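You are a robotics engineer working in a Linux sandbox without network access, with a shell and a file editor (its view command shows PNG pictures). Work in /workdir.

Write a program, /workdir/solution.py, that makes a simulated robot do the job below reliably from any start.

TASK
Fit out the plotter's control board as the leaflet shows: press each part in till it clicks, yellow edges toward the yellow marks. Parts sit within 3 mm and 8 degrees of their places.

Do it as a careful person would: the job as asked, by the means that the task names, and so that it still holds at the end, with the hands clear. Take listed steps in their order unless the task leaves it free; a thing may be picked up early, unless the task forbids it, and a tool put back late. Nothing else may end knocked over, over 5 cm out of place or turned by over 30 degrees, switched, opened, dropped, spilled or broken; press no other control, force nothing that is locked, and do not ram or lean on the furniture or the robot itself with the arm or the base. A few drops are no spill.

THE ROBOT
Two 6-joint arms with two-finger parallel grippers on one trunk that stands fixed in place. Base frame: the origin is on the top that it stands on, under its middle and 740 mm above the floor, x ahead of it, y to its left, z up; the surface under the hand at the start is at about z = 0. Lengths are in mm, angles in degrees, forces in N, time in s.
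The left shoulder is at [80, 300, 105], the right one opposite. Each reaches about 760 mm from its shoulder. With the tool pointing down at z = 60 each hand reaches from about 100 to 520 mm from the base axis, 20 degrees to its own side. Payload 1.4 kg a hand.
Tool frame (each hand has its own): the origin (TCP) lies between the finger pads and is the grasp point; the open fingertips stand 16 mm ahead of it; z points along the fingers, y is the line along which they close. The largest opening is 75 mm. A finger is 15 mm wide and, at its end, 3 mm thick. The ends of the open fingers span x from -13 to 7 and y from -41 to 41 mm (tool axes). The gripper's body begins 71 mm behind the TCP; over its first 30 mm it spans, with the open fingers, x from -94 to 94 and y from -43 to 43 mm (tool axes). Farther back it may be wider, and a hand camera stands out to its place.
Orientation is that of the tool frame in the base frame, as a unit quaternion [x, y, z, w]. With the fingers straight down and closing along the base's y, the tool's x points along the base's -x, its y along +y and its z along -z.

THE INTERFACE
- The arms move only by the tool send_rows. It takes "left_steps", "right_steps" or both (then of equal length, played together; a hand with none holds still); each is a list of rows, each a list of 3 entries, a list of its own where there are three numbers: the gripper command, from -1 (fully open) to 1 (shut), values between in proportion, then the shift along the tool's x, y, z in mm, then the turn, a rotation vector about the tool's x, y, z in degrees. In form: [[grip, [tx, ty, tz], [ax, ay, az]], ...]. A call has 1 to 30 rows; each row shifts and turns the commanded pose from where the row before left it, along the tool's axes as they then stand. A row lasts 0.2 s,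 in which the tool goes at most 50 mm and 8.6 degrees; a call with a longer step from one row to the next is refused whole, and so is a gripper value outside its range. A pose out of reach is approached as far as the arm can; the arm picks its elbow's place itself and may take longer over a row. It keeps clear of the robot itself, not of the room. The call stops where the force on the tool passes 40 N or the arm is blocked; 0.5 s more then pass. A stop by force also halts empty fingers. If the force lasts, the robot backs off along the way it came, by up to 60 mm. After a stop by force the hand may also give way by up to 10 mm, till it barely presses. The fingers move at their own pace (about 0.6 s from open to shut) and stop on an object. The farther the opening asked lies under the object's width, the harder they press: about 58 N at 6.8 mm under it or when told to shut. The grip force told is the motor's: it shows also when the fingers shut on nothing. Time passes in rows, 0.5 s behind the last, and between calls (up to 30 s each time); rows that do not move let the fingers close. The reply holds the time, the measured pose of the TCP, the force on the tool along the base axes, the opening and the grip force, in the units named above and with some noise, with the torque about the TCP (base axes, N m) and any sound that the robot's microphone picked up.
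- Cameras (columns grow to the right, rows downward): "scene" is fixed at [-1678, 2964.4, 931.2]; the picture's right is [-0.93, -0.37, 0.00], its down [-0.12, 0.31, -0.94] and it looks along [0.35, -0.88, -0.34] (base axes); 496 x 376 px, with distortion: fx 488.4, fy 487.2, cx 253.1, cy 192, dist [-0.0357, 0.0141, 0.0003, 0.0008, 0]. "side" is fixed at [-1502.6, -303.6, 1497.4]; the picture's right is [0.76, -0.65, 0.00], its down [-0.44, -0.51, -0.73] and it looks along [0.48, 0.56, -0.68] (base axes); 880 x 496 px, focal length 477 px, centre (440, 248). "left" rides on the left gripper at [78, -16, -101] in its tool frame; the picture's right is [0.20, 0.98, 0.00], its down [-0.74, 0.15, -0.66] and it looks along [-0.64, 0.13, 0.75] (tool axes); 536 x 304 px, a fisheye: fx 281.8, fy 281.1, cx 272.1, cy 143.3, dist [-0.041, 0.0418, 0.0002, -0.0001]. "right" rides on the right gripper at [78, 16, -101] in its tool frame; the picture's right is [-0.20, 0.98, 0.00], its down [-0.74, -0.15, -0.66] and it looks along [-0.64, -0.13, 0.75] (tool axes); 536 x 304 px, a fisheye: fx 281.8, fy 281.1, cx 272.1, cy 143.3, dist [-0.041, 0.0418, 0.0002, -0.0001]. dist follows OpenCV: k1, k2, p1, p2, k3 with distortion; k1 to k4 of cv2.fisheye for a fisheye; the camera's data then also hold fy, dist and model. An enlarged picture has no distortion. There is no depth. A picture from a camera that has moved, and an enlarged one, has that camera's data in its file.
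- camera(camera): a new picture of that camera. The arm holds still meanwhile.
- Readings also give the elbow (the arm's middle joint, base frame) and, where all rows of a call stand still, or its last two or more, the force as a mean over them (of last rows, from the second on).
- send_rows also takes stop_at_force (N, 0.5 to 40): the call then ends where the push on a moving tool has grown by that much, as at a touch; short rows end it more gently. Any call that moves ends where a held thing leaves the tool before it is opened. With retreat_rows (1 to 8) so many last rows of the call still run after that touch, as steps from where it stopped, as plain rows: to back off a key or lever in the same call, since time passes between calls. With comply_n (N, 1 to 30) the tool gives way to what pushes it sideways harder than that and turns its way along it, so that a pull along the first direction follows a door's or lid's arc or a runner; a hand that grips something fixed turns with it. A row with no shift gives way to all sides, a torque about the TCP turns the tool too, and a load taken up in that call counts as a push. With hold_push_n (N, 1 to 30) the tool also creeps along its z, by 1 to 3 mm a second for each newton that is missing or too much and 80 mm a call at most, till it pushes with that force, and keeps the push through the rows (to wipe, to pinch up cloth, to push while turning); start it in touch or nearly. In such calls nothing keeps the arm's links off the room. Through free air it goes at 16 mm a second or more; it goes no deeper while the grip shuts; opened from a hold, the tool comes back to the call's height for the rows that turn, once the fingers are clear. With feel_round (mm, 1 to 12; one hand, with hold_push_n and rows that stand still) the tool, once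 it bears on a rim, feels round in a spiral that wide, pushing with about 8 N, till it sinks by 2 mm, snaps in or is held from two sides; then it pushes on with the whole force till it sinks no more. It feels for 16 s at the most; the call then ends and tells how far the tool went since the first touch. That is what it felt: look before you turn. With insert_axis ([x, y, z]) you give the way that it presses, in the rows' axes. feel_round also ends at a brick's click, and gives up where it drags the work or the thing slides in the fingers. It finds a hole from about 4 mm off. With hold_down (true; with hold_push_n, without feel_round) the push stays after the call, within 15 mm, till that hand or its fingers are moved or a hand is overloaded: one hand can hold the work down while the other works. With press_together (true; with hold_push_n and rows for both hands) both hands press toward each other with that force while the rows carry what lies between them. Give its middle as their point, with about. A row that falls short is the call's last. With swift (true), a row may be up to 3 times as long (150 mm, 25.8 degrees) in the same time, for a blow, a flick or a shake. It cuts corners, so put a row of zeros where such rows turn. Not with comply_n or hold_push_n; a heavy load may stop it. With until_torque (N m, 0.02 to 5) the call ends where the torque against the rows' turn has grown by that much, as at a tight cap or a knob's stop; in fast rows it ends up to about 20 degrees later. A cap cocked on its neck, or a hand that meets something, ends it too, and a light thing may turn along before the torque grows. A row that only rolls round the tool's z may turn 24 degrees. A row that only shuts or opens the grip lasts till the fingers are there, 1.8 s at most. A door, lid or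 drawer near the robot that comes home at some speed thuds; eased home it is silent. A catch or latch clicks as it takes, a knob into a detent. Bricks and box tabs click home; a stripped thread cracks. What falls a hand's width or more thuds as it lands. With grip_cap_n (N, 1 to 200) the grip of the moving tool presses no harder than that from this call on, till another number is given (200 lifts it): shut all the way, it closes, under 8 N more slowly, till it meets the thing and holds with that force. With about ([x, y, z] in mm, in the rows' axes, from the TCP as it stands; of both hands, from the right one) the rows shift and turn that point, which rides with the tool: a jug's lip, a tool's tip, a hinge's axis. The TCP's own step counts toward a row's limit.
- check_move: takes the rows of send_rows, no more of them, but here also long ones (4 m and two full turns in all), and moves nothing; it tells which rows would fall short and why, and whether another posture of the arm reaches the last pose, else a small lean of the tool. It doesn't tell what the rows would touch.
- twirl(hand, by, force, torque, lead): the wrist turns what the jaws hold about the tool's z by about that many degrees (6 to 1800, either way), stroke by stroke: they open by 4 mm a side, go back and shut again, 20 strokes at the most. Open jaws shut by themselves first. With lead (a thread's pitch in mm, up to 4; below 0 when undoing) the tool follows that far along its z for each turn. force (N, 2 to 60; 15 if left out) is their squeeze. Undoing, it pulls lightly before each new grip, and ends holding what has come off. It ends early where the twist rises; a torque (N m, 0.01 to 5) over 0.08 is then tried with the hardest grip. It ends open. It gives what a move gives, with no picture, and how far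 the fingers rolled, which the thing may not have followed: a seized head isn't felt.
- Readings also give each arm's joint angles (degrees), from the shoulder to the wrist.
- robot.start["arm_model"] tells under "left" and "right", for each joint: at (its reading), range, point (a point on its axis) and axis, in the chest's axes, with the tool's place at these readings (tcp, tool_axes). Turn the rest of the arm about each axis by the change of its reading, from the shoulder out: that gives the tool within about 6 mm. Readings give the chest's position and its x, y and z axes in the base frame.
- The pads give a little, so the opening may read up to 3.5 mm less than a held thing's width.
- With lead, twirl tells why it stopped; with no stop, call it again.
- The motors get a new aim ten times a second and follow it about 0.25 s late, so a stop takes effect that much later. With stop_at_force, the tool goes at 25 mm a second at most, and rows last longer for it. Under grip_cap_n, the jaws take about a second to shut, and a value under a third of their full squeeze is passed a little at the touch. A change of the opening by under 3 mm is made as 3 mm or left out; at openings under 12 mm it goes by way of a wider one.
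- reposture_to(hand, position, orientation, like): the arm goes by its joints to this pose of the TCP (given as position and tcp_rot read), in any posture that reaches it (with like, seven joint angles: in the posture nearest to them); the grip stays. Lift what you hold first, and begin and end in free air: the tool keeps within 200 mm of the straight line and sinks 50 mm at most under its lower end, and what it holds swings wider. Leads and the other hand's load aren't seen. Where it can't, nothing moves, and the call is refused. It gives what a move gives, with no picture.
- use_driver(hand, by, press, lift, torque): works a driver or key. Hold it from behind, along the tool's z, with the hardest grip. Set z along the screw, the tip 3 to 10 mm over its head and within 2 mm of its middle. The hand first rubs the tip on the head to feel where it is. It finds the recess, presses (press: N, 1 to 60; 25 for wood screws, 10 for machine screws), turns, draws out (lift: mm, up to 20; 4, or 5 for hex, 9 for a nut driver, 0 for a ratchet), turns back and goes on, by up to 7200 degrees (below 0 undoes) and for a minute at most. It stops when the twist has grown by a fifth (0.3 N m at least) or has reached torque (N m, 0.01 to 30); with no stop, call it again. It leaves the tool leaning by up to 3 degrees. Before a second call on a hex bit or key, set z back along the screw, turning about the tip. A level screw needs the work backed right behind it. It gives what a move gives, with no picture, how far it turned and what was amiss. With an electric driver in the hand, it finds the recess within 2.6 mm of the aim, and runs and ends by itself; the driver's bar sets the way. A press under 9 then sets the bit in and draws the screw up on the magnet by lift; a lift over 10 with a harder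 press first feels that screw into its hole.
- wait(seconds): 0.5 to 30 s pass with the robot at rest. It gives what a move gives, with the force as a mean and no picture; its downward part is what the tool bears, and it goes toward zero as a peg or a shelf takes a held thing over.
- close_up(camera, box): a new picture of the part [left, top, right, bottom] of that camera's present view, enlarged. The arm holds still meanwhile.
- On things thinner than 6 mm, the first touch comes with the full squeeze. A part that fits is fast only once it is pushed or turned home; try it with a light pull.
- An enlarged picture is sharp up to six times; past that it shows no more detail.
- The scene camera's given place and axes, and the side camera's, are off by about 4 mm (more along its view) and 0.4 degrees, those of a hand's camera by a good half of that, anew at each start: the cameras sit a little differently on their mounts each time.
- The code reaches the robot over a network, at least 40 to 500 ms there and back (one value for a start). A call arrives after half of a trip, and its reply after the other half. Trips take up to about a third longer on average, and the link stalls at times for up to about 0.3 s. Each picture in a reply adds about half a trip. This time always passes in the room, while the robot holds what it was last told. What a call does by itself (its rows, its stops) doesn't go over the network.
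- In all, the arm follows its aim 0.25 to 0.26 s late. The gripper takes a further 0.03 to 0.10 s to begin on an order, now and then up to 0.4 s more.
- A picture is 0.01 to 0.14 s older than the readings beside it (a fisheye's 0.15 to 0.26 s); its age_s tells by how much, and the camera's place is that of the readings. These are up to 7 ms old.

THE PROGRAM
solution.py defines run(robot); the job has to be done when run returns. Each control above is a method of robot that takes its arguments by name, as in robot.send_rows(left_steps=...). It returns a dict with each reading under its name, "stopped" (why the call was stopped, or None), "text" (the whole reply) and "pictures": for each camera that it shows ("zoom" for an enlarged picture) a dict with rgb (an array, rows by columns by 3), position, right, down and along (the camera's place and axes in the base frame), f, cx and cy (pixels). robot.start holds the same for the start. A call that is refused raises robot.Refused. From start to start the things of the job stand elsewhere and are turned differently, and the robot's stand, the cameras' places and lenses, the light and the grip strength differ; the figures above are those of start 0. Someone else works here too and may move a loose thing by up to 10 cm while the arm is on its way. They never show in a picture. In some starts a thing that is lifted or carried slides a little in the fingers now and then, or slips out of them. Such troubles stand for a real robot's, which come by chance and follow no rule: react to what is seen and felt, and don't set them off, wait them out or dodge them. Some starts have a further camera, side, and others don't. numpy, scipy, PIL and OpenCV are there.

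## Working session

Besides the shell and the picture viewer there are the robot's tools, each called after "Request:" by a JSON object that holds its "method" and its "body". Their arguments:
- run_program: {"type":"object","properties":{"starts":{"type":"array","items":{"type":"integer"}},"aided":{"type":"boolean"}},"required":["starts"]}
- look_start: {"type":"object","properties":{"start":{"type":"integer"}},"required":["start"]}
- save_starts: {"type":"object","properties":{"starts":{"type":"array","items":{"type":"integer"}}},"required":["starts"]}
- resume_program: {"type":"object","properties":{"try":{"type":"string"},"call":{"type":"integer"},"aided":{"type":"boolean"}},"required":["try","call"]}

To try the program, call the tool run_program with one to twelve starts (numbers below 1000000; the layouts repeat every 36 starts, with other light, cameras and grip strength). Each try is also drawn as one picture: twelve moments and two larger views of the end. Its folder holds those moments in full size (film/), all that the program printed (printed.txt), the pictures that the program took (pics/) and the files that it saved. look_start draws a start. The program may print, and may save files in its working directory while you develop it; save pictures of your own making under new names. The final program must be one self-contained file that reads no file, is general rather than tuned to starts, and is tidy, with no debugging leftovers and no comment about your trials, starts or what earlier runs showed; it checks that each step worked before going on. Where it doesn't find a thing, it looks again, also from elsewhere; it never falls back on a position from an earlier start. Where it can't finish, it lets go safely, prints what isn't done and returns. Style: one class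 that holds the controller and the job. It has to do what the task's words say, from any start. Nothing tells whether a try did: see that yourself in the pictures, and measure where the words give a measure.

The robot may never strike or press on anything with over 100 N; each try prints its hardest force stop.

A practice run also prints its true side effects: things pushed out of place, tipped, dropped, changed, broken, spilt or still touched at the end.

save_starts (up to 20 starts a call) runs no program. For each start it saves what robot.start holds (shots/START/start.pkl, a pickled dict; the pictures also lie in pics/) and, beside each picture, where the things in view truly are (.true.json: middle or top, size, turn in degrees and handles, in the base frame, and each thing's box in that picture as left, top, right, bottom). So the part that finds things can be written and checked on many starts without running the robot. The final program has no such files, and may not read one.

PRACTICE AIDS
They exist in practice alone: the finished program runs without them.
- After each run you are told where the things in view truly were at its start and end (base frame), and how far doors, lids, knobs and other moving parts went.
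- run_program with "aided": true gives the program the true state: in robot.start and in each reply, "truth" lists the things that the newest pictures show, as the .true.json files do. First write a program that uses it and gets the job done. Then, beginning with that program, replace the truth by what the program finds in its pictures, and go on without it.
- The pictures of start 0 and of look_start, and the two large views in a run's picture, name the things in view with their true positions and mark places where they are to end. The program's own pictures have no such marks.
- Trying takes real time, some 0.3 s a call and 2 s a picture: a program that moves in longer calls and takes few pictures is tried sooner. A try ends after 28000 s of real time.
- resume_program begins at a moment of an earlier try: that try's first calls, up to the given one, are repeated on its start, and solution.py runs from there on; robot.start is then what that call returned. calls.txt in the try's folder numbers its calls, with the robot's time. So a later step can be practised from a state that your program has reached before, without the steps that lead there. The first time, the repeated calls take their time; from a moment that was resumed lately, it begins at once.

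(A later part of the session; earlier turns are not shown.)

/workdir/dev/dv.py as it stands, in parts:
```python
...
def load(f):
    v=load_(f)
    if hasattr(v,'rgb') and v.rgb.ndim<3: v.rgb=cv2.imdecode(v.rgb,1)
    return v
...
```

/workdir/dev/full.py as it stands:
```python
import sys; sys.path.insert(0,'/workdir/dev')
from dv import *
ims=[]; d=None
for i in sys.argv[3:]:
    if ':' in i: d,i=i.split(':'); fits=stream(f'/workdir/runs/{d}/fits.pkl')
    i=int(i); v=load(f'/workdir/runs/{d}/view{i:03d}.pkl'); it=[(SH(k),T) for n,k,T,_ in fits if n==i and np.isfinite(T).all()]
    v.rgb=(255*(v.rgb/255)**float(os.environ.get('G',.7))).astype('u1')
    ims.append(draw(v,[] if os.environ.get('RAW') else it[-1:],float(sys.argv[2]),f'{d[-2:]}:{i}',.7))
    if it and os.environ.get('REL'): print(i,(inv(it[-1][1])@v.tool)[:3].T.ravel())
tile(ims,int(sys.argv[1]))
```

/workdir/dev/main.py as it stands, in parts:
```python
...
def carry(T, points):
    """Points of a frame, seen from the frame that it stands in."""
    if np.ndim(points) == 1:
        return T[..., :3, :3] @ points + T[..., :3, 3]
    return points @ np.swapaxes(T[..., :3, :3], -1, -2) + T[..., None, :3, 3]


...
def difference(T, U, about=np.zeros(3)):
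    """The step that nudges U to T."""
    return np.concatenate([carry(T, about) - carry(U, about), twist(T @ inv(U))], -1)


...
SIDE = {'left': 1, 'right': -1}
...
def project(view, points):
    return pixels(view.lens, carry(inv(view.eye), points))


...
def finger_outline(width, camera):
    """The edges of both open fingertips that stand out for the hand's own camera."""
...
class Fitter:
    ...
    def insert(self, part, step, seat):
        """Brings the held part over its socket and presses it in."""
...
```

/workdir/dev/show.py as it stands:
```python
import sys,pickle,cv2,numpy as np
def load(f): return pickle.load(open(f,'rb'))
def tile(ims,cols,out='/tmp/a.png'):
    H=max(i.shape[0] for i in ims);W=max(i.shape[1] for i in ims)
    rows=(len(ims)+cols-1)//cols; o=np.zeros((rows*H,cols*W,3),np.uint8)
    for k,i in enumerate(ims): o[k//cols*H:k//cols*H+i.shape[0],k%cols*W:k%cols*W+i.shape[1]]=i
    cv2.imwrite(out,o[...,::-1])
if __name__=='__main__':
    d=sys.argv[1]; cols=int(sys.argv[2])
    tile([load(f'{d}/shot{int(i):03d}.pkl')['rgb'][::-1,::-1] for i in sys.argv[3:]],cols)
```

View /tmp/a.png

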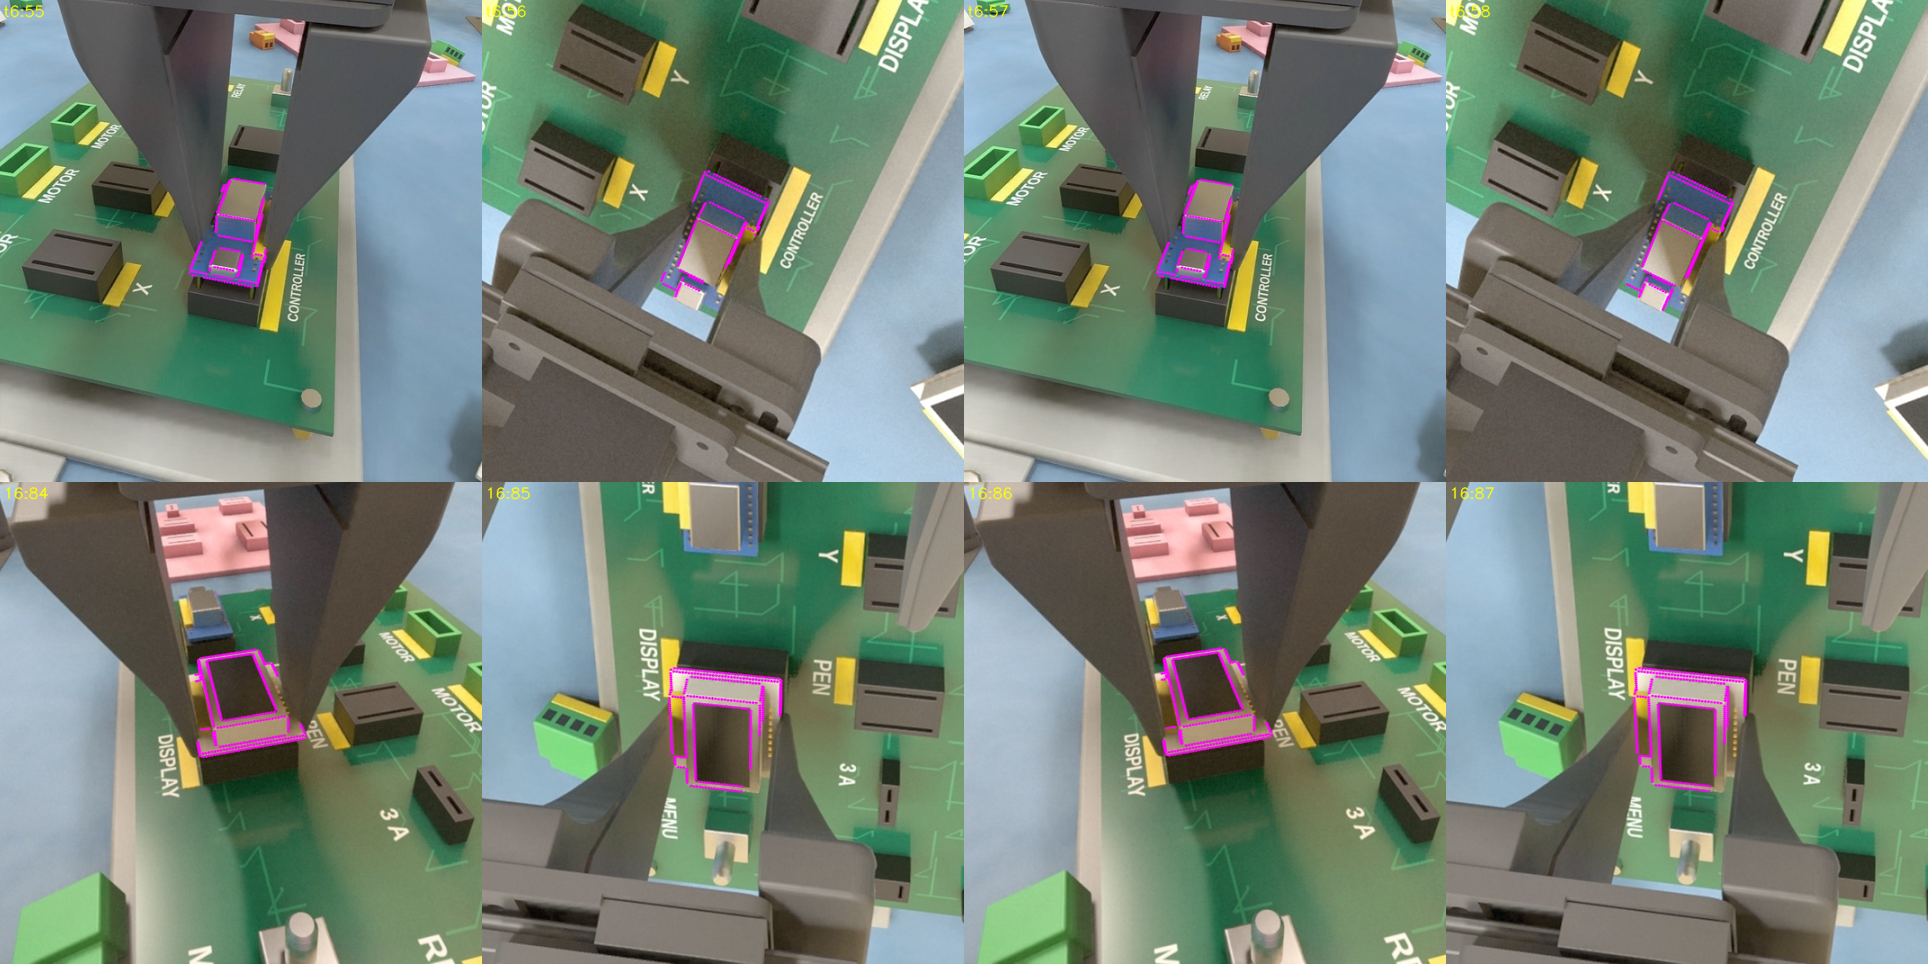

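```bash
cd /workdir; cat src/h_grasp.py; sed -n 75,154p src/e_things.py; grep -n "def finger_points" -B32 -A32 src/a_geom.py
```

```text
# ---------------------------------------------------------------- ways to hold a part

def grasps_along(shape, axis):
    """For grasps that close along an axis, yields the tool's pose, the width held, a cost for how loosely it is held,
    and how far the fingertips reach over what they touch."""
    across = [axis - 2, axis - 1]
    low, high = shape.low[:, across], shape.high[:, across]
    cells = grid(*(np.arange(a + .4, b, 1.) for a, b in zip(low.min(0), high.max(0))))
    covers = ((cells[:, None] > low) & (cells[:, None] < high)).all(2)
    cells, covers = cells[covers.any(1)], covers[covers.any(1)]
    sturdy = covers & ((shape.high - shape.low).min(1) > 1) & (shape.material[:-1] != M.pins)
    tops, bottoms = (np.array([np.where(blocks, end, -99).max(1) for blocks in (covers, sturdy)], 'f4')
                     for end in (shape.high[:, axis], -shape.low[:, axis]))
    for sign, angle in itertools.product((1, -1), np.radians(np.arange(0, 360, 15))):
        y, z = sign * np.eye(3)[axis], np.array([np.cos(angle), np.sin(angle)]) @ np.eye(3)[across]
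        R = np.array([np.cross(y, z), y, z]).T
        flat, centre = (cells @ R[across][:, ::2]).astype('f4'), shape.centre @ R
        depths = np.arange(flat[:, 1].min() - TIP + 3.2, flat[:, 1].max() - 8)
        places = grid(centre[0] + np.arange(-15, 14, 3.), depths).astype('f4')
        px, pz = np.moveaxis(flat - places[:, None], -1, 0)
        inset = np.minimum(np.minimum(6.8 - px, TIP - pz), (px + 5 + .8 * (TIP - pz)) * .78)
        top, bottom = (np.where(inset > -1.3, ends[0], -99).max(1) for ends in (tops, bottoms))
        touch = (inset > 1) & (pz > -6) & (tops[1] > top[:, None] - .8) & (bottoms[1] > bottom[:, None] - .8)
        area = touch.sum(1) + 1e-6
        middle = touch @ cells / area[:, None]
        radius = np.sqrt(np.abs(touch @ (cells ** 2).sum(1) / area - (middle ** 2).sum(1))) * np.minimum(area / 40, 1) ** .3
        cost = (4 * np.maximum(4.4 - radius, 0) ** 2 + .02 * norm(middle - shape.centre[across]) ** 2
                + .12 * ((touch * px).sum(1) / area) ** 2 + 60 / area)
        overlap = np.where(touch, TIP + .5 - pz, 0).max(1)
        for width in np.unique(top + bottom):
            costs = np.where(top + bottom == width, cost, np.inf).reshape(-1, len(depths))
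            shallower = np.minimum.accumulate(np.c_[np.full(len(costs), 26), costs[:, :-1]], 1)
            for k in np.flatnonzero(costs < shallower - 1):
                yield pose(R, np.eye(3)[axis] * (top[k] - bottom[k]) / 2 + R[:, ::2] @ places[k]), float(width), cost[k], overlap[k]


@lru_cache(None)
def grasps(kind):
    """The ways to hold a part, in its own frame."""
    rows = [row for axis in range(1 if kind == 'knob' else 3) for row in grasps_along(part_shape(kind), axis)]
    if kind == 'knob':
        rows = [(turn(2, angle) @ tool, width, cost + tool[1, 3] ** 2, overlap)
                for tool, width, cost, overlap in rows if abs(tool[1, 3] + 9 * tool[1, 2]) < 2 for angle in range(0, 180, 30)]
    return Record(**dict(zip(('tool', 'width', 'cost', 'overlap'), map(np.array, zip(*rows)))))


def some(ways, index):
    return Record(**{name: values[index] for name, values in vars(ways).items()})


def cheapest(ways, cost, count, random, variety=2.):
    """A varied choice of the grasps with the least cost, which is added to their own."""
    total = ways.cost + cost
    index = np.argsort(total + variety * random.gumbel(size=len(total)))[:min(count, np.isfinite(total).sum())]
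    return some(Record(**{**vars(ways), 'cost': total}), index)


def one_way(tool, width):
    return Record(tool=tool[None], width=np.array([width]), cost=np.zeros(1))


def hand_points(hand, tools, widths):
    """Points on the fingers and the gripper's body for several poses and openings."""
    points = np.r_[finger_points(0), body_points(hand)]
    sides = np.r_[np.repeat([.5, -.5], len(finger_points(0)) // 2), np.zeros(len(body_points(hand)))]
    return carry(tools, points + np.multiply.outer(widths, sides)[..., None] * Y)


def reserve(hand):
    """How much farther off than its fingertips each of the hand's points is to keep."""
    return np.clip(.1 * (4 - hand_points(hand, np.eye(4), 0)[:, 2]), 0, 8)


def near(solids, point, distance):
    return solids[(solids @ np.r_[point, 1]).max(1) < distance]


def room(hand, tools, widths, solids):
    """The least gap between the hand and the solids or the bench top."""
    points, extra = hand_points(hand, tools, widths), reserve(hand)
    tips, middle = extra < 2.1, tools[:, :3, 3].mean(0)
    spread = norm(tools[:, :3, 3] - middle).max()
    gaps = np.concatenate([gap(points[:, which], near(solids, middle, spread + distance)) for which, distance in ((tips, 55), (~tips, 190))], 1)
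    return np.minimum((gaps - np.r_[extra[tips], extra[~tips]]).min(1), (points[..., 2] - extra + 1.5).min(1))


def screened(shape, hand, ways, eye):
    """For each grasp, the share of the part that the hand's fingers hide from an eye."""
    corners = shape.centre + .9 * grid(*zip(shape.low.min(0) - shape.centre, shape.high.max(0) - shape.centre))
    points = carry(inv(ways.tool), (corners + np.multiply.outer((3, 8, 16, 30, 50), unit(eye - corners))).reshape(-1, 3))
    points[..., 1] = np.abs(points[..., 1]) - ways.width[:, None] / 2
    return (gap(points, gripper_solids(hand, 0)[:8:2]) < 0).reshape(len(points), 5, 8).any(1).mean(1)


def passing(shape, giver, giving, taking):
    """For each grasp of the giver and each of the other hand, the cost of passing a part between them."""
    taker, cost = OTHER[giver], np.full((len(giving.width), len(taking.width)), np.inf)
    points, extra = hand_points(giver, giving.tool, giving.width + 4).astype('f4'), 1.5 * reserve(giver)
    tips = extra < 3.1
    for k, (tool, width) in enumerate(zip(taking.tool, taking.width)):
        solids = placed(tool, gripper_solids(taker, round(width) + 2))
        solids = np.r_[solids, placed(tool, gripper_solids(taker, round(width) + 10)[:8])]
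        index = np.nonzero(giving.tool[:, :3, 2] @ tool[:3, 2] < .3)[0]
        space = (gap(points[index][:, tips], solids[[0, 1, 2, 3, 12, 13, 14, 15]]) - extra[tips]).min(1)
        index, space = index[space > 1], space[space > 1]
        space = np.minimum(space, (gap(points[index][:, ~tips], solids) - extra[~tips]).min(1))
        index, space = index[space > 1], space[space > 1]
        unseen = screened(shape, giver, some(giving, index), carry(tool, np.array([78., 0, -130])))
        cost[index, k] = (14 / space + 4 * (1 + giving.tool[index, :3, 2] @ tool[:3, 2]) + 60 * np.maximum(unseen - .25, 0)
                          + 2 * max(7.5 - taking.overlap[k], 0) ** 2)
    return cost
    blocks = [block('pcb', 225, 150, (-1.6, 0)), block('metal', 250, 170, (-16.6, -13.4), .8),
              block('metal', 293.8, 23.6, (-16.6, -14.7), .3)]
    for kind, x, y in STEPS:
        blocks += socket(kind, x, y, KINDS[kind].socket, 0, 7.7 if kind == 'knob' else SOCKET_TOP)
        if kind == 'knob':
            blocks.append(block('metal', span(x, 5.8), span(y, 5.8), (7.7, SHAFT_TOP), 0, 2))
        if kind not in UNMARKED:
            width, depth = KINDS[kind].size
            blocks.append(block('yellow', span(x, width + .4), span(y - depth / 2 - 3.5, 5.3), (0, .01)))
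    for s, x in ((1, 100.1), (-1, -103)):
        blocks += [block('black', span(x, 6.9), span(36, 6.9), (0, 9), 0, 2),
                   block('metal', span(s * 137.2, 7.9), 7.9, (-14.7, -11.3), .4, 2),
                   *(block('metal', span(s * 106.1, 4.4), span(y, 4.4), (-13.4, 2.05), 0, 2) for y in (69.1, -69.1))]
    return make_shape(blocks, 2.)


@lru_cache(None)
def holder_shape(number):
    nests = [part for kind, x, y in NESTS[number] for part in socket(kind, x, y, 'pink', 2.5, 15.3)]
    return make_shape([block('pink', 176, 120, (0, 5), .5), *nests], 2.)


def seats_of(kind, x, y):
    """The poses in the board's frame that a fitted part may have."""
    rim = SHAFT_TOP if kind == 'knob' else SOCKET_TOP
    return shift(x, y, rim - KINDS[kind].shoulder) @ turn(2, np.arange(0, 360, {'knob': 15, 'fuse': 180}.get(kind, 360)))


@lru_cache(None)
def resting_poses(kind):
    """The poses in which a part lies steadily on a level top."""
    if kind == 'knob':
        return np.eye(4)[None]
    shape = part_shape(kind)
    planes = np.unique(ConvexHull(shape.corners).equations.round(4), axis=0)
    heights = -planes @ np.r_[shape.centre, 1]
    feet = shape.centre + heights[:, None] * planes[:, :3]
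    margins = [min(-(foot @ other[:3] + other[3]) / norm(np.cross(other[:3], plane[:3])) for other in planes
                   if abs(other[:3] @ plane[:3]) < .999) for foot, plane in zip(feet, planes)]
    return np.array([shift(0, 0, height) @ inv(facing(-plane[:3])) @ shift(-shape.centre)
                     for plane, height, margin in zip(planes, heights, margins) if margin > .3 * height])


def top_tints(shape, main):
    """Points for a search by colour: on a flat thing's top, round it, and on its coloured blocks."""
    low, high = shape.low[0], shape.high[0]
    xs, ys, z = np.linspace(low[0] + 4, high[0] - 4, 9), np.linspace(low[1] + 4, high[1] - 4, 7), high[2:]
    inside = grid(xs, ys, z)
    inside = inside[shape.material[cast(shape, 5000 * Z, inside - 5000 * Z)[1]] == main]
    ring = np.r_[grid(xs, (low[1] - 6, high[1] + 6), z), grid((low[0] - 6, high[0] + 6), ys, z)]
    marked = np.isin(shape.material[:-1], (M.yellow, M.black, M.orange))
    marks = np.c_[(shape.low + shape.high)[marked, :2] / 2, shape.high[marked, 2]]
    return (np.r_[inside, ring, marks], np.r_[[main] * (len(inside) + len(ring)), shape.material[:-1][marked]],
            np.repeat([1, -1, 1.5], [len(inside), len(ring), len(marks)]))


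def finger_outline(width, camera):
    """The edges of both open fingertips that stand out for the hand's own camera."""
    ends = np.array([((6.6, 3.37, 12.8), (6.6, 7.77, -12)), ((6.6, 7.77, -12), (6.6, 13.5, -25.7)),
                     ((6.6, 0, 14.8), (6.6, 1, 14.8)), ((6.6, 1.5, 15.56), (6.6, 2.2, 15.56)),
                     ((6.6, 0, 14.8), (-4.9, 0, 14.8)), ((-4.9, 0, 14.8), (-26.2, 0, -11.2))])
    a, b = np.repeat(ends + (0, width / 2, 0), 8, 0).swapaxes(0, 1)
    point, tangent = a + (b - a) * np.tile(np.linspace(.15, .85, 8), len(ends))[:, None], unit(b - a)
    index = np.arange(2 * len(point))
    return Record(centre=camera, lines=Record(index=index, point=np.r_[point, point * (1, -1, 1)],
                                              tangent=np.r_[tangent, tangent * (1, -1, 1)], inner=index, outer=index + 1))


@lru_cache(None)
def leaflet_shape():
    """The leaflet's frame has its origin at the middle of its foot, and y up the sheet."""
    return make_shape([block('white', 420, (0, 297), (-1, 0))], 6.)


def leaflet_tints():
    xs, ys = np.linspace(-200, 200, 17), np.linspace(10, 287, 12)
    margin, inside = np.r_[grid(xs, (6, 291), (0,)), grid((-204, 204), ys, (0,))], grid(xs[::2], ys[::2], (0,))
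    foot, ring = grid(xs, (-3,), (9, 25)), np.r_[grid(xs, (307,), (0,)), grid((-219, 219), ys, (0,))]
    counts = [len(points) for points in (margin, inside, foot, ring)]
    return np.r_[margin, inside, foot, ring], np.repeat([M.white, M.table, M.table, M.white], counts), np.repeat([1, -.5, 1, -1], counts)
211-    """How hard the fingertips can push along a line before the soft joints give too far."""
212-    rates = jacobian(arm, joints)
213-    give = rates @ direction / STIFFNESS
214-    return np.minimum(np.minimum(13.5 / np.abs(give).max(-1), 120 / norm((give[..., None] * rates).sum(-2))), 35)
215-
216-
217-def paced(arm, start, goal, speed):
218-    """Rows along a straight line of joint angles, none longer than speed."""
219-    tools = forward(arm, np.linspace(start, goal, 21))
220-    steps = inv(tools[:-1]) @ tools[1:]
221-    count = int(20 * max(norm(steps[:, :3, 3]).max() / speed, norm(twist(steps)).max() / 8)) + 1
222-    return np.linspace(start, goal, count + 1)[1:]
223-
224-
225-FINGER = [(15.6, -5, 2.9), (-12, -27.5, 7.8), (-31, -52, 15.8), (-56, -96, 27), (-66, -96, 27)]
226-
227-
228-def finger_corners(width, sections):
229-    """Corners of a finger between sections given as z, rear x and thickness."""
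230-    return np.array([(x, width / 2 + y, z) for z, rear, thick in sections for x in (6.8, rear) for y in (0, thick)])
231-
232-
233-@lru_cache(None)
234-def gripper_solids(hand, width):
235-    fingers = [solid(finger_corners(width, FINGER[k:k + 2]) * (1, s, 1)) for k in range(4) for s in (1, -1)]
236-    y = -18 * SIDE[hand]
237-    body = [cuboid((-96, -43, -92), (13, 43, -64)), cuboid((-96, -31, -170), (-13, 31, -92)),
238-            cuboid((-13, y - 12, -132), (80, y + 12, -110)), cuboid((72, y - 20, -138), (112, y + 20, -96))]
239-    return np.array(fingers + body)
240-
241-
242-@lru_cache(None)
243:def finger_points(width):
244-    """Points on both fingers, closest together at their ends."""
245-    z = np.r_[TIP:4:-2, 4:-16:-4, -16:-67:-10]
246-    rear, thick = (np.interp(-z, [-f[0] for f in FINGER], [f[k] for f in FINGER]) for k in (1, 2))
247-    points = np.array([(x, width / 2 + y, z[i]) for i in range(len(z))
248-                       for x in np.linspace(6.8, rear[i], 6) for y in (0, thick[i])])
249-    return np.r_[points, points * (1, -1, 1)]
250-
251-
252-@lru_cache(None)
253-def body_points(hand):
254-    y = -18 * SIDE[hand]
255-    return np.r_[grid(np.linspace(-96, 13, 5), (-43, 0, 43), (-64, -92)), grid((-96, -13), (-31, 31), (-115, -150)),
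256-                 grid((20, 50), (y,), (-120,)), grid((72, 112), (y - 20, y + 20), (-96, -138))]
257-
258-
259-# The balls (middle and radius) that the robot keeps apart, for its left side: in the hand, and in the body and upper arm.
260-HAND_BALLS = np.array([(-5, 38, 0, 14), (-5, -38, 0, 14), (-10, 38, -54, 25), (-10, -38, -54, 25), (-43, 0, -72, 65),
261-                       (-82, 0, -147, 38), (85, -20, -112, 20)])
262-BODY_BALLS = np.array([(52, 300, 48, 53), (70, 300, 140, 43), (60, 372, 32, 46), (60, 230, 32, 49), (-16, 0, 15, 70), (-20, 0, 100, 43)])
263-ARM_BALLS = np.array([(0, 0, 5, 52), (0, 0, 75, 42), (0, 0, 140, 42), (0, 0, 210, 42)])
264-
265-
266-def own_room(joints):
267-    """How far a hand is from the robot's own body, and its wrist from the shoulder's axis."""
268-    arm = arm_model('left')
269-    upper, _, wrist, tool = links(arm, joints)
270-    middles = carry(tool, HAND_BALLS[:, :3])[..., None, :]
271-    gaps = [(norm(middles - carry(T, balls[:, :3])[..., None, :, :]) - balls[:, 3] - HAND_BALLS[:, 3:]).min((-1, -2))
272-            for T, balls in ((np.eye(4), BODY_BALLS), (upper, ARM_BALLS))]
273-    return np.min([*gaps, norm(carry(inv(arm.base) @ wrist, 74 * X)[..., :2]) - 50], 0)
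274-
275-
```

```bash
cd /workdir/runs; grep -n -B4 "not where" 038_start13/log.txt 038_start4/log.txt | cut -d- -f3- | cut -c1-170 | grep -v STEP; grep -B8 "did not shut" 038_start13/log.txt | cut -c1-150 | grep -v STEP
```

```text
[513 c253 v81]   take right stepper [146  80  12] up[ 0.  0. -1.] low -0.6 y1.9 | d[-6  0 -1] tilt 180 yaw -52.0 w 20.5 cost 44 down -0.87
[526 c257 v82]     track fit 0.62 col 0.44 yel 0 sh 1.00 n311 [ 1.6 -0.6  0.4 -0.  -0.7 -0.1]
[528 c259 v83]     track fit 0.48 col 0.69 yel 6 sh 1.00 n391 [ 0.  0.  0. -0.  0. -0.]
038_start13/log.txt:90:[528 c259 v83]   SETBACK Setback('the part is not where it was') ['fetch', 'take', 'track']

[555 c267 v86]   take right stepper [148  80  13] up[-0. -0. -1.] low -0.0 y1.8 | d[-4  0  0] tilt 180 yaw -52.0 w 20.5 cost 43 down -0.96
[568 c271 v87]     track fit 0.62 col 0.45 yel 0 sh 1.00 n317 [-0.3 -0.2 -0.4 -0.4 -0.7 -0.4]
[570 c273 v88]     track fit 0.47 col 0.30 yel -4 sh 1.00 n364 [ 0.  0.  0.  0. -0. -0.]
038_start13/log.txt:100:[570 c273 v88]   SETBACK Setback('the part is not where it was') ['fetch', 'take', 'track']

[689 c349 v107]   take left stepper [455 244  13] up[-0.  0. -1.] low 0.1 y1.7 | d[-3  2  0] tilt 180 yaw -106.0 w 15.2 cost 46 down -0.88
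[700 c354 v108]     track fit 0.59 col 0.76 yel 0 sh 1.00 n345 [-0.9  0.  -0.2 -0.5 -0.8 -0.4]
[702 c356 v109]     track fit 0.46 col 0.44 yel 0 sh 1.00 n501 [ 0.  0.  0. -0. -0. -0.]
038_start13/log.txt:135:[702 c356 v109]   SETBACK Setback('the part is not where it was') ['fetch', 'take', 'track']

[726 c365 v112]   take left stepper [454 242  13] up[-0. -0. -1.] low -0.2 y2.5 | d[-4  0  0] tilt 180 yaw -106.0 w 15.2 cost 46 down -0.87
[732 c368 v113]     track fit 0.58 col 0.78 yel 0 sh 1.00 n400 [-0.5  0.6  0.4  1.2 -0.2 -0.1]
[734 c370 v114]     track fit 0.52 col 0.28 yel -42 sh 1.00 n424 [ 0.  0.  0. -0. -0.  0.]
038_start13/log.txt:145:[734 c370 v114]   SETBACK Setback('the part is not where it was') ['fetch', 'take', 'track']

[750 c377 v117]   take left stepper [455 242  13] up[-0. -0. -1.] low -0.3 y1.6 | d[-3  0  0] tilt 180 yaw -106.0 w 15.2 cost 46 down -0.85
[756 c380 v118]     track fit 0.60 col 0.81 yel 0 sh 1.00 n338 [-0.7  0.6 -0.5  0.9  0.7 -0.3]
[758 c382 v119]     track fit 0.54 col 0.31 yel -42 sh 1.00 n422 [ 0.  0.  0. -0. -0. -0.]
038_start13/log.txt:155:[758 c382 v119]   SETBACK Setback('the part is not where it was') ['fetch', 'take', 'track']

[343 c227 v78]   confirm 1 True fit 0.90 col 0.87 yel 135 sh 1.00 n437 d[-6  2  0] tilt 0 yaw -90.0
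[343 c227 v78]   take left stepper [226 413  12] up[ 1.   0.  -0.1] low 4.8 y2.5 | d[-6  2  0] tilt 96 yaw -67.0 w 12.4 cost 88 down -1.00
[349 c230 v79]     track fit 0.57 col 0.24 yel -14 sh 1.00 n368 [ 0.  0.  0. -0. -0.  0.]
038_start4/log.txt:77:[349 c230 v79]   SETBACK Setback('the part is not where it was') ['fetch', 'take', 'track']
[948 c521 v146]     inspect fit 0.44 col 0.00 yel 0 sh 0.90 n390 [ 0.  0.  0. -0. -0. -0.] y2.5
[948 c521 v146]   hand_over left w 11.2 cost 11 angle 165 [ 21.   6. 127. -47.  27.  69.]
[956 c524 v147]     inspect fit 0.43 col -0.25 yel 0 sh 0.90 n392 [ 0.  0.  0. -0. -0. -0.] y2.5
[963 c527 v148]     track fit 0.67 col 0.02 yel 49 sh 0.98 n600 [ 3.3 -7.   0.6 -1.2  0.1  0.5]
[965 c529 v149]     track fit 0.62 col 0.06 yel 49 sh 0.97 n610 [ 0.9 -0.3 -0.1  0.  -0.   0.1]
[966 c531 v150]     track fit 0.59 col 0.11 yel 50 sh 0.95 n592 [ 0.1  0.2  0.   0.1 -0.1  0.2]
[980 c543 v150]     clasp w 0.0/11.2 now 20.9 ov 7.7 err [-0.   0.5 -0.6] sag [ 0.3 -0.1  0.1  0.   0.4  0. ]
[987 c545 v150]   SETBACK Setback('the fingers did not shut on the part') ['deliver', 'pass_on', 'hand_over', 'clasp']
[987 c545 v150]   hand_over left w 11.2 cost 11 angle 165 [ 13.  -7. 126.  -1.  26.  90.]
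[991 c548 v151]     inspect fit 0.47 col 0.26 yel 0 sh 0.93 n466 [ 0.  0.  0. -0. -0. -0.] y2.5
[997 c551 v152]     track fit 0.67 col -0.04 yel 48 sh 1.00 n633 [ 2.3 -7.3 -2.8  0.1 -0.1  1.4]
[999 c553 v153]     track fit 0.55 col 0.07 yel 52 sh 0.99 n603 [ 1.  -0.  -0.1  0.2 -0.2  0.1]
[1001 c555 v154]     track fit 0.53 col 0.10 yel 52 sh 0.97 n592 [ 0.3  0.3 -0.   0.1  0.  -0.1]
[1014 c566 v154]     clasp w 0.0/11.2 now 20.9 ov 7.7 err [-0.3  0.2  0.1] sag [ 0.   0.   0.1 -0.5 -0.   0.3]
[1019 c568 v154]   SETBACK Setback('the fingers did not shut on the part') ['deliver', 'pass_on', 'hand_over', 'clasp']
--
[1132 c661 v176]     inspect fit 0.74 col -0.56 yel 0 sh 0.83 n96 [-0.3 -0.3 -0.1 -0.6 -2.5  1.1] y1.0
[1132 c661 v176]   hand_over left w 5.3 cost 9 angle 107 [ 12.  -1. 103.  38.  46.  67.]
[1140 c664 v177]     inspect fit 0.84 col 0.52 yel 0 sh 0.83 n96 [-0.  -0.1 -0.1  0.  -0.1 -0.1] y1.0
[1145 c667 v178]     track fit 0.70 col 0.12 yel 0 sh 0.99 n107 [-1.2 -2.8 -3.9 -0.7  0.8 -1.8]
[1147 c669 v179]     track fit 0.65 col -0.11 yel 0 sh 0.99 n133 [-0.  -1.2 -1.   0.2 -0.3 -0.4]
[1148 c671 v180]     track fit 0.66 col -0.63 yel 0 sh 0.98 n134 [ 0.2  0.5  0.   0.1 -0.2 -0.2]
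[1162 c683 v180]     clasp w 0.0/5.3 now 15.1 ov 7.7 err [-0.8  2.9 -0.1] sag [ 0.   0.2  0.  -0.7  0.   0. ]
[1169 c686 v180]   SETBACK Setback('the fingers did not shut on the part') ['deliver', 'pass_on', 'hand_over', 'clasp']
[1169 c686 v180]   hand_over left w 5.3 cost 9 angle 107 [28. 23. 91. 38. 35. 86.]
[1173 c689 v181]     inspect fit 0.80 col 0.75 yel 0 sh 0.83 n96 [-0.   0.1 -0.   0.1  0.7 -0.1] y1.0
[1177 c692 v182]     track fit 0.79 col 0.63 yel 0 sh 0.79 n91 [-1.8 -1.2 -2.5 -0.6 -0.1 -0.2]
[1179 c694 v183]     track fit 0.66 col 0.35 yel 0 sh 0.90 n106 [-0.4 -1.2 -0.6 -0.2 -0.  -0.3]
[1180 c696 v184]     track fit 0.42 col 0.65 yel 0 sh 0.88 n58 [ 0.  0.  0. -0. -0. -0.]
[1194 c708 v184]     clasp w 3.2/5.3 now 15.5 ov 7.4 err [ 1.  -0.4 -0.6] sag [-0.2 -0.2  0.5 -0.1 -0.3 -0.2]
[1199 c710 v184]   SETBACK Setback('the fingers did not shut on the part') ['deliver', 'pass_on', 'hand_over', 'clasp']
[1199 c710 v184]   hand_over left w 5.3 cost 10 angle 106 [33. 30. 85. 41. 33. 87.]
[1202 c713 v185]     inspect fit 0.86 col 0.79 yel 0 sh 0.82 n96 [-0.1  0.   0.1  0.1  0.4 -0.1] y1.0
[1205 c716 v186]     track fit 0.77 col 0.63 yel 0 sh 0.87 n96 [-2.4 -1.6 -1.9 -0.5 -0.3 -0. ]
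[1208 c719 v187]     track fit 0.68 col 0.53 yel 0 sh 0.88 n88 [-0.3 -0.5 -0.2 -0.1  0.3 -0.6]
[1209 c721 v188]     track fit 0.70 col 0.41 yel 0 sh 0.87 n93 [-0.2  0.  -0.4 -0.  -0.3 -0.1]
[1223 c733 v188]     clasp w 0.0/5.3 now 15.1 ov 6.7 err [-0.9  1.3 -0.7] sag [-0.6  0.3  0.  -0.1 -0.6 -0.1]
[1227 c736 v188]   SETBACK Setback('the fingers did not shut on the part') ['deliver', 'pass_on', 'hand_over', 'clasp']
```

```bash
cd /workdir; python3 dev/full.py 6 .6 038_start13:82 83 108 109 114 147 148 149 150 177 178 179 180 184 188 038_start4:79 038_start13:176 182; cat src/d_seeing.py | sed -n 1,195p
```

```text
# ---------------------------------------------------------------- colours and edges

BENCH = np.array([100., 132, 156])


def bench_colour(pictures):
    """The usual colour of the blue bench top in some pictures of one camera."""
    rgb = np.concatenate([picture[::3, ::3].reshape(-1, 3) for picture in pictures]).astype(float)
    red, green, blue = rgb.T
    return np.median(rgb[(blue > 1.25 * red) & (green > 1.1 * red) & (blue > green) & (green > 70)], 0)


def tones(rgb):
    red, green, blue = np.moveaxis(rgb + 8, -1, 0)
    total = red + green + blue
    return np.stack([np.log(total / 3), (red - blue) / total, (2 * green - red - blue) / total], -1)


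@lru_cache(None)
def colour_table():
    """For each colour and material, how far the colour speaks for that material (-1 to 1)."""
    tone = tones(grid(*[(np.arange(64) + .5) ** 2 / 64 ** 2 * 290] * 3))
    density = []
    for look in LOOKS.values():
        spread = np.zeros((3, 3))
        spread[np.tril_indices(3)] = look[4:]
        distance = (((tone - look[1:4]) @ np.linalg.inv(spread).T) ** 2).sum(1)
        density.append((1 + distance / 12) ** -7.5 / np.diag(spread).prod())
    density, common = np.array(density, 'f4').T, np.array([look[0] for look in LOOKS.values()], 'f4')
    others = (density @ common)[:, None] - density * common + .5
    return np.c_[(density - others) / (density + others), np.zeros((len(tone), 3), 'f4')].T.copy()


def evidence(view, material, blur=0.):
    """A map of how far each pixel speaks for a material."""
    if 'colour' not in view.cache:
        level = np.minimum(np.sqrt(cv2.GaussianBlur(view.rgb * view.gain.astype('f4'), (0, 0), .7) / 290) * 64, 63).astype(int)
        view.cache['colour'] = level @ (4096, 64, 1)
    if (material, blur) not in view.cache:
        sharp = colour_table()[material][view.cache['colour']]
        view.cache[material, blur] = cv2.GaussianBlur(sharp, (0, 0), blur) if blur else sharp
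    return view.cache[material, blur]


def contrast(view, blur):
    """The picture in channels whose steps count alike as edges."""
    if blur not in view.cache:
        mix = np.float32([[.4, .5, .1], [1.4, -1.4, 0], [.7, .7, -1.4]])
        view.cache[blur] = cv2.GaussianBlur(np.sqrt(view.rgb.astype('f4') + 6) @ mix.T, (0, 0), blur)
    return view.cache[blur]


def shows(view, points, border=3, margin=.7):
    """Which points lie in the picture with nothing of the robot or other known things before them."""
    local = carry(inv(view.eye), points)
    seen = (local[:, 2] > 20) & within(view.lens, pixels(view.lens, local), border)
    seen[seen] = ~hidden(view.eye[:3, 3], points[seen], view.blockers, margin)
    return seen


def find_edges(view, points, tangents, reach):
    """For points on expected edges: the offset in pixels to the nearest clear edge, its weight,
    and how the offset changes as the point moves."""
    uv = project(view, points)
    along = unit(project(view, points + .1 * tangents) - uv)
    normal, step = along[:, ::-1] * (-1, 1), max(.7, reach / 8)
    offsets = np.arange(-14, 15) * step
    line, image = uv[:, None] + offsets[:, None] * normal[:, None], contrast(view, 1. if step < 1.5 else 2.)
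    profile = sum(sample(image, line + s * (2 * step + 1) * along[:, None]) for s in (-1, 0, 1)) / 3
    slope = norm(profile[:, 2:] - profile[:, :-2]) / (2 * step) ** .5
    before, here, after = slope[:, :-2], slope[:, 1:-1], slope[:, 2:]
    offsets = offsets[2:-2] + step * np.clip((after - before) / (4 * here - 2 * after - 2 * before + 1e-6), -.5, .5)
    strength = ((here >= before) & (here > after)) * here ** 2 / (here ** 2 + .35 ** 2)
    best = np.arange(len(uv)), (strength * np.exp(-.5 * (offsets / reach) ** 2)).argmax(1)
    rate = ((project(view, points[:, None] + .1 * np.eye(3)) - uv[:, None]) * normal[:, None]).sum(2) / .1
    return offsets[best], strength[best], rate


def seen_outline(shape, T, view):
    if hasattr(shape, 'lines'):
        return shape.lines
    return outline(shape, carry(inv(T), view.eye[:3, 3]), lambda points: shows(view, carry(T, points)))


def belief(T, shift_error, turn_error):
    """A pose with the inverse covariance of its error, as a nudge about the shape's centre."""
    return Record(T=T, weight=np.diag(np.r_[np.ones(3) * shift_error, np.ones(3) * turn_error] ** -2.), fit=0., count=0)


def loosened(known, shift_error, turn_error):
    spread = np.linalg.inv(known.weight) + np.linalg.inv(belief(known.T, shift_error, turn_error).weight)
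    return Record(**{**vars(known), 'weight': np.linalg.inv(spread)})


def refine(shape, views, prior, start=None, reaches=(16, 10, 6, 4, 3, 2)):
    """Fits a shape's pose to the edges in some views. The result's fit is the share of edges that were found."""
    T = prior.T if start is None else start
    for reach in reaches:
        rows = []
        for view in views:
            lines = seen_outline(shape, T, view)
            if len(lines.index) > 5:
                points = carry(T, lines.point)
                offset, strength, rate = find_edges(view, points, lines.tangent @ T[:3, :3].T, reach)
                turning = np.radians(np.cross(points - carry(T, shape.centre), rate))
                rows.append(np.c_[offset, strength, np.where(lines.inner == lines.outer, .4, 1), rate, turning])
        if not rows:
            return Record(T=T, weight=prior.weight, fit=0., count=0)
        rows = np.concatenate(rows)
        (offset, strength, trust), J = rows[:, :3].T, rows[:, 3:]
        drift, step = difference(prior.T, T, shape.centre), np.zeros(6)
        for _ in range(5):
            w = strength * trust / (1 + ((offset - J @ step) / (.4 * reach)) ** 2) ** 2 / reach ** 2
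            weight = (J.T * w) @ J + prior.weight
            step = np.linalg.solve(weight, (J.T * w) @ offset + prior.weight @ drift)
        T = nudge(T, step, shape.centre)
    fit = np.average(strength * np.exp(-.5 * ((offset - J @ step) / 1.5) ** 2), weights=trust)
    return Record(T=T, weight=weight, fit=float(fit), count=len(offset))


def edge_field(view, blur):
    """The edges at each pixel, as the cosine and sine of twice the angle across them."""
    if 'edges' not in view.cache:
        dx, dy = (cv2.Sobel(contrast(view, 1.), -1, *order) / 8 for order in ((1, 0), (0, 1)))
        view.cache['edges'] = np.dstack([dx * dx - dy * dy, 2 * dx * dy]).reshape(*dx.shape[:2], 2, 3).sum(3)
        view.cache['edges'] /= (dx * dx + dy * dy).sum(2, keepdims=True) + .04
    return cv2.GaussianBlur(view.cache['edges'], (0, 0), blur)


def hunt(shape, view, prior, size=1500, keep=3):
    """Like refine, for a pose that may be so far off that the nearest edges are the wrong ones."""
    lines, random = seen_outline(shape, prior.T, view), np.random.default_rng(0)
    if len(lines.index) < 20:
        return refine(shape, [view], prior)
    pick = random.permutation(len(lines.index))[:220]
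    points, tangents = carry(prior.T, lines.point[pick]), lines.tangent[pick] @ prior.T[:3, :3].T
    uv = project(view, points)
    rate = np.stack([project(view, carry(nudge(prior.T, .1 * step, shape.centre), lines.point[pick])) - uv for step in np.eye(6)]) / .1
    along = unit(project(view, points + .1 * tangents) - uv)
    trust = np.where(lines.inner == lines.outer, .4, 1)[pick]
    wanted = np.c_[along[:, 1] ** 2 - along[:, 0] ** 2, -2 * along.prod(1)] * (trust / trust.sum())[:, None]
    across = (rate * along[:, ::-1] * (-1, 1)).sum(2)
    metric = across @ across.T / len(pick)
    steps = random.normal(size=(2 * size, 6)) @ np.linalg.cholesky(np.linalg.inv(prior.weight)).T
    for blur in (6, 5, 4, 3, 2.2, 1.5):
        field = sample(edge_field(view, blur), uv.astype('f4') + np.tensordot(steps.astype('f4'), rate.astype('f4'), 1))
        score = field.reshape(len(steps), -1) @ wanted.ravel() - .004 * (steps @ prior.weight * steps).sum(1)
        best = []
        for step in steps[np.argsort(-score)[:200]]:
            if len(best) < 10 and all((step - other) @ metric @ (step - other) > 20 for other in best):
                best.append(step)
        noise = random.normal(size=(size, 6)) @ np.linalg.cholesky(np.linalg.inv(8 * metric / blur ** 2 + prior.weight)).T
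        steps = np.r_[best, np.array(best)[(len(best) * random.random(size) ** 1.5).astype(int)] + noise]
    return max((refine(shape, [view], prior, nudge(prior.T, step, shape.centre), (5, 3, 2, 2)) for step in best[:keep]),
               key=lambda found: found.fit)


def merged(shape, known, found, view):
    """Weighs a pose fitted in one view, whose distance is its weakest side, against what was known."""
    sight = np.r_[carry(found.T, shape.centre) - view.eye[:3, 3], 0, 0, 0]
    spread = np.linalg.inv(found.weight) + .01 ** 2 * np.outer(sight, sight) + np.diag(np.repeat([.15, .6], 3) ** 2)
    weight = np.linalg.inv(spread) + known.weight
    step = np.linalg.solve(weight, known.weight @ difference(known.T, found.T, shape.centre))
    return nudge(found.T, step, shape.centre), weight


def swarm(points, materials, signs, views, T, spreads, random, about=np.zeros(3), size=1500, rounds=7):
    """Searches round T for the pose at which tinted points fall on their colours."""
    mean, spread, best = np.zeros(6), np.diag(np.square(spreads)), None
    for _ in range(rounds):
        steps = mean + random.normal(size=(size, 6)) @ np.linalg.cholesky(spread + 1e-6 * np.eye(6)).T
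        poses = pose(position=carry(T, about) + steps[:, :3]) @ spin(steps[:, 3:]) @ pose(T[:3, :3]) @ shift(-about)
        score = np.zeros(size)
        for view in views:
            uv = pixels(view.lens, carry(inv(view.eye) @ poses, points).astype('f4'))
            seen = in_sight(view, uv)
            for material in np.unique(materials):
                pick = materials == material
                score += (sample(evidence(view, material, 1.5), uv[:, pick]) * seen[:, pick]) @ signs[pick]
        elite = steps[np.argsort(-score)[:size // 30]]
        if best is None or score.max() > best[0]:
            best = score.max(), poses[score.argmax()]
        mean, spread = elite[:10].mean(0), 1.2 * np.cov(elite.T)
    return best[1], best[0] / np.abs(signs).sum()


def in_sight(view, uv):
    """1 at the pixels that lie in the picture and are not filled by the hand's own fingers, else 0."""
    if 'clear' not in view.cache:
        view.cache['clear'] = np.pad(np.ones(view.lens.size[::-1] - 2, 'f4'), 1)
        for a, s in itertools.product(range(len(FINGER) - 1), (1, -1)):
            corners = finger_corners(view.width, FINGER[a:a + 2]) * (1, s, 1)
            hull = cv2.convexHull(project(view, carry(view.tool, corners)).clip(-5000, 5000).astype('i4'))
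            cv2.fillConvexPoly(view.cache['clear'], hull, 0)
    return sample(view.cache['clear'], uv)
```

View /tmp/a.png

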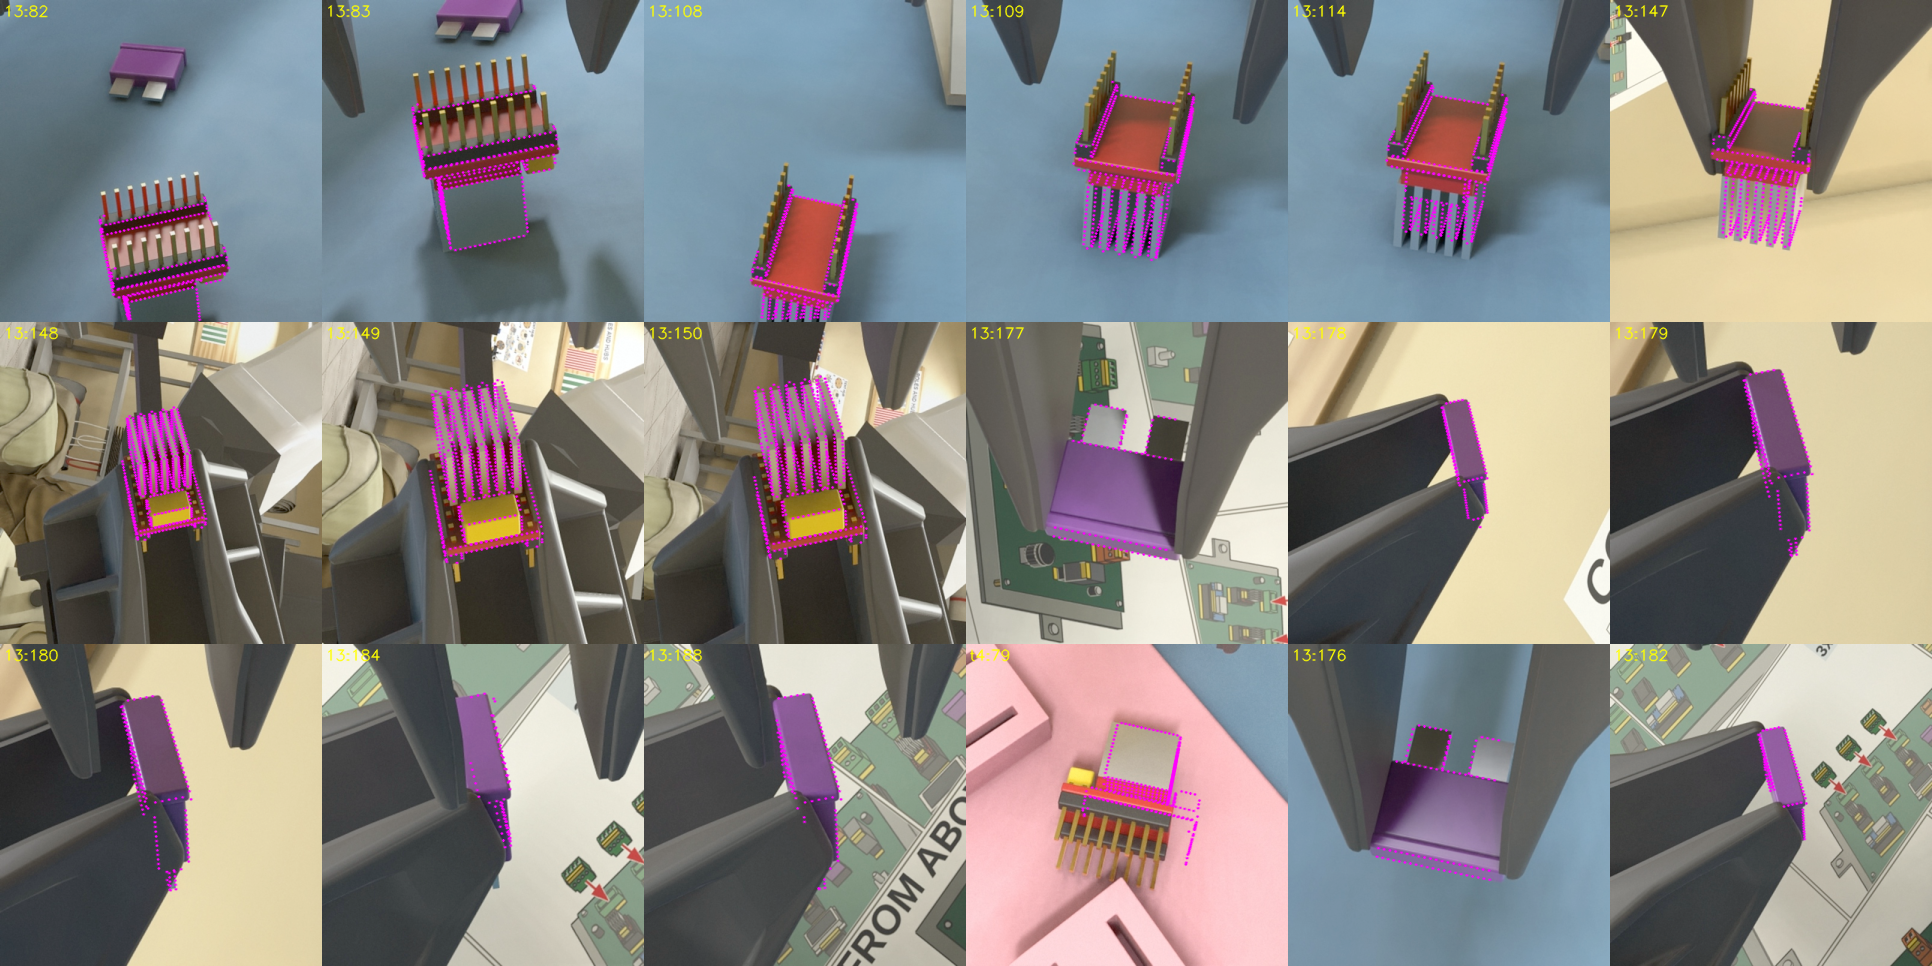

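```bash
cd /workdir/dev; cat dv.py; cat > /tmp/mt.py <<'E'
import sys; sys.path.insert(0,'/workdir/dev')
from dv import *
ims=[]
for n in (4,6,9,12,13,16):
    d=f'/workdir/runs/038_start{n}'; st=load(d+'/start.pkl'); f=Fitter(Record(start=st)); S=load(d+'/survey.pkl')
    for h in SIDE: print(n,h,difference(S['mount'][h],f.mount[h]).round(2),S['mount'][h][:3,3].round(1))
for i in (150,180,184,188,147,109):
    v=load(f'/workdir/runs/038_start13/view{i:03d}.pkl')
    if v.rgb.ndim<3: v.rgb=cv2.imdecode(v.rgb,1)
    im=v.rgb.copy(); L=finger_outline(v.width,v.mount[:3,3]).lines
    for p in project(v,carry(v.tool,L.point)): cv2.circle(im,tuple(p.round().astype(int).clip(-999,999)),2,(255,255,0),-1)
    ims.append(im)
tile(ims,3)
E
python3 /tmp/mt.py
```

```text
import os
os.environ['OMP_NUM_THREADS']='1'
import sys,time,glob,pickle,json
from main import *
from show import tile,load as load_
def load(f):
    v=load_(f)
    if hasattr(v,'rgb') and v.rgb.ndim<3: v.rgb=cv2.imdecode(v.rgb,1)
    return v
def stream(f):
    f=open(f,'rb'); out=[]
    while True:
        try: out.append(pickle.load(f))
        except EOFError: return out
def SH(k): return board_shape() if k=='board' else part_shape(k)
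cv2.setNumThreads(1)
np.set_printoptions(suppress=True,precision=2,linewidth=170)
def views(d,gain=True):
    V=[load(f) for f in sorted(glob.glob(f'/workdir/runs/{d}/view*.pkl'))]
    for h in SIDE:
        if V and not hasattr(V[0],'gain'): g=BENCH/bench_colour([v.rgb for v in V if v.hand==h])
        else: continue
        for v in V:
            if v.hand==h: v.gain_=g
    for v in V:
        if hasattr(v,'gain_'): v.gain=v.gain_
    return V
def draw(v,items,scale=1.,label=None,r=1.):
    im=cv2.resize(v.rgb,None,fx=scale,fy=scale,interpolation=cv2.INTER_CUBIC if scale>=1 else cv2.INTER_AREA)
    for sh,T in items:
        o=seen_outline(sh,T,v)
        for u in (project(v,carry(T,o.point))+.5)*scale-.5: cv2.circle(im,tuple((u*16).astype(int).tolist()),int(16*r),(255,0,255),-1,cv2.LINE_AA,4)
    im=np.ascontiguousarray(im[::-1,::-1])
    if label is not None: cv2.putText(im,str(label),(3,16),0,.5,(255,255,0),1,cv2.LINE_AA)
    return im
def views16(d):
    V=views(d)
    for v in V:
        v.eye=shift(0,0,6)@v.eye; v.tool=shift(0,0,6)@v.tool; v.blockers=placed(shift(0,0,6),v.blockers)
    return V
D16=[os.path.basename(os.path.dirname(f)) for f in sorted(glob.glob('/workdir/runs/016_*/final.pkl'))]
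def restore(d,name):
    st=load(f'/workdir/runs/{d}/start.pkl'); f=Fitter(Record(start=st)); vars(f).update(load(f'/workdir/runs/{d}/{name}'))
    for p in f.parts: p.shape=part_shape(p.kind)
    return f
4 left [ 0.68  1.03 -1.73  0.08  0.   -0.11] [  80.   -14.5 -101.6]
4 right [-1.06 -1.86  1.27  0.04  0.04 -0.04] [ 77.7  14.  -99.9]
6 left [ 4.   -0.9  -2.53 -0.02  0.05  0.02] [  80.4  -16.4 -102.4]
6 right [-2.05 -0.37  1.55  0.02  0.02  0.01] [ 75.7  16.2 -99.7]
9 left [-2.55  1.    0.7  -0.04  0.03  0.06] [ 77.3 -15.6 -99.1]
9 right [ 0.1  -0.36  2.86  0.08  0.03 -0.06] [ 78.6  15.9 -98. ]
12 left [ 2.95  0.16 -3.25 -0.02  0.04  0.02] [  82.3  -15.7 -103.2]
12 right [ 0.04  1.23  5.18  0.08  0.03 -0.09] [ 78.9  17.3 -96.2]
13 left [-1.98 -1.58 -0.69  0.02  0.02 -0.02] [  75.8  -16.5 -100.7]
13 right [-4.51 -2.22  5.14  0.02  0.02 -0.03] [ 73.7  14.3 -96. ]
16 left [ 1.51 -1.42 -0.94  0.03  0.03 -0.  ] [  78.4  -18.1 -101. ]
16 right [ 0.81 -0.41 -0.07 -0.02  0.02  0.05] [  78.8   16.  -101.3]
```

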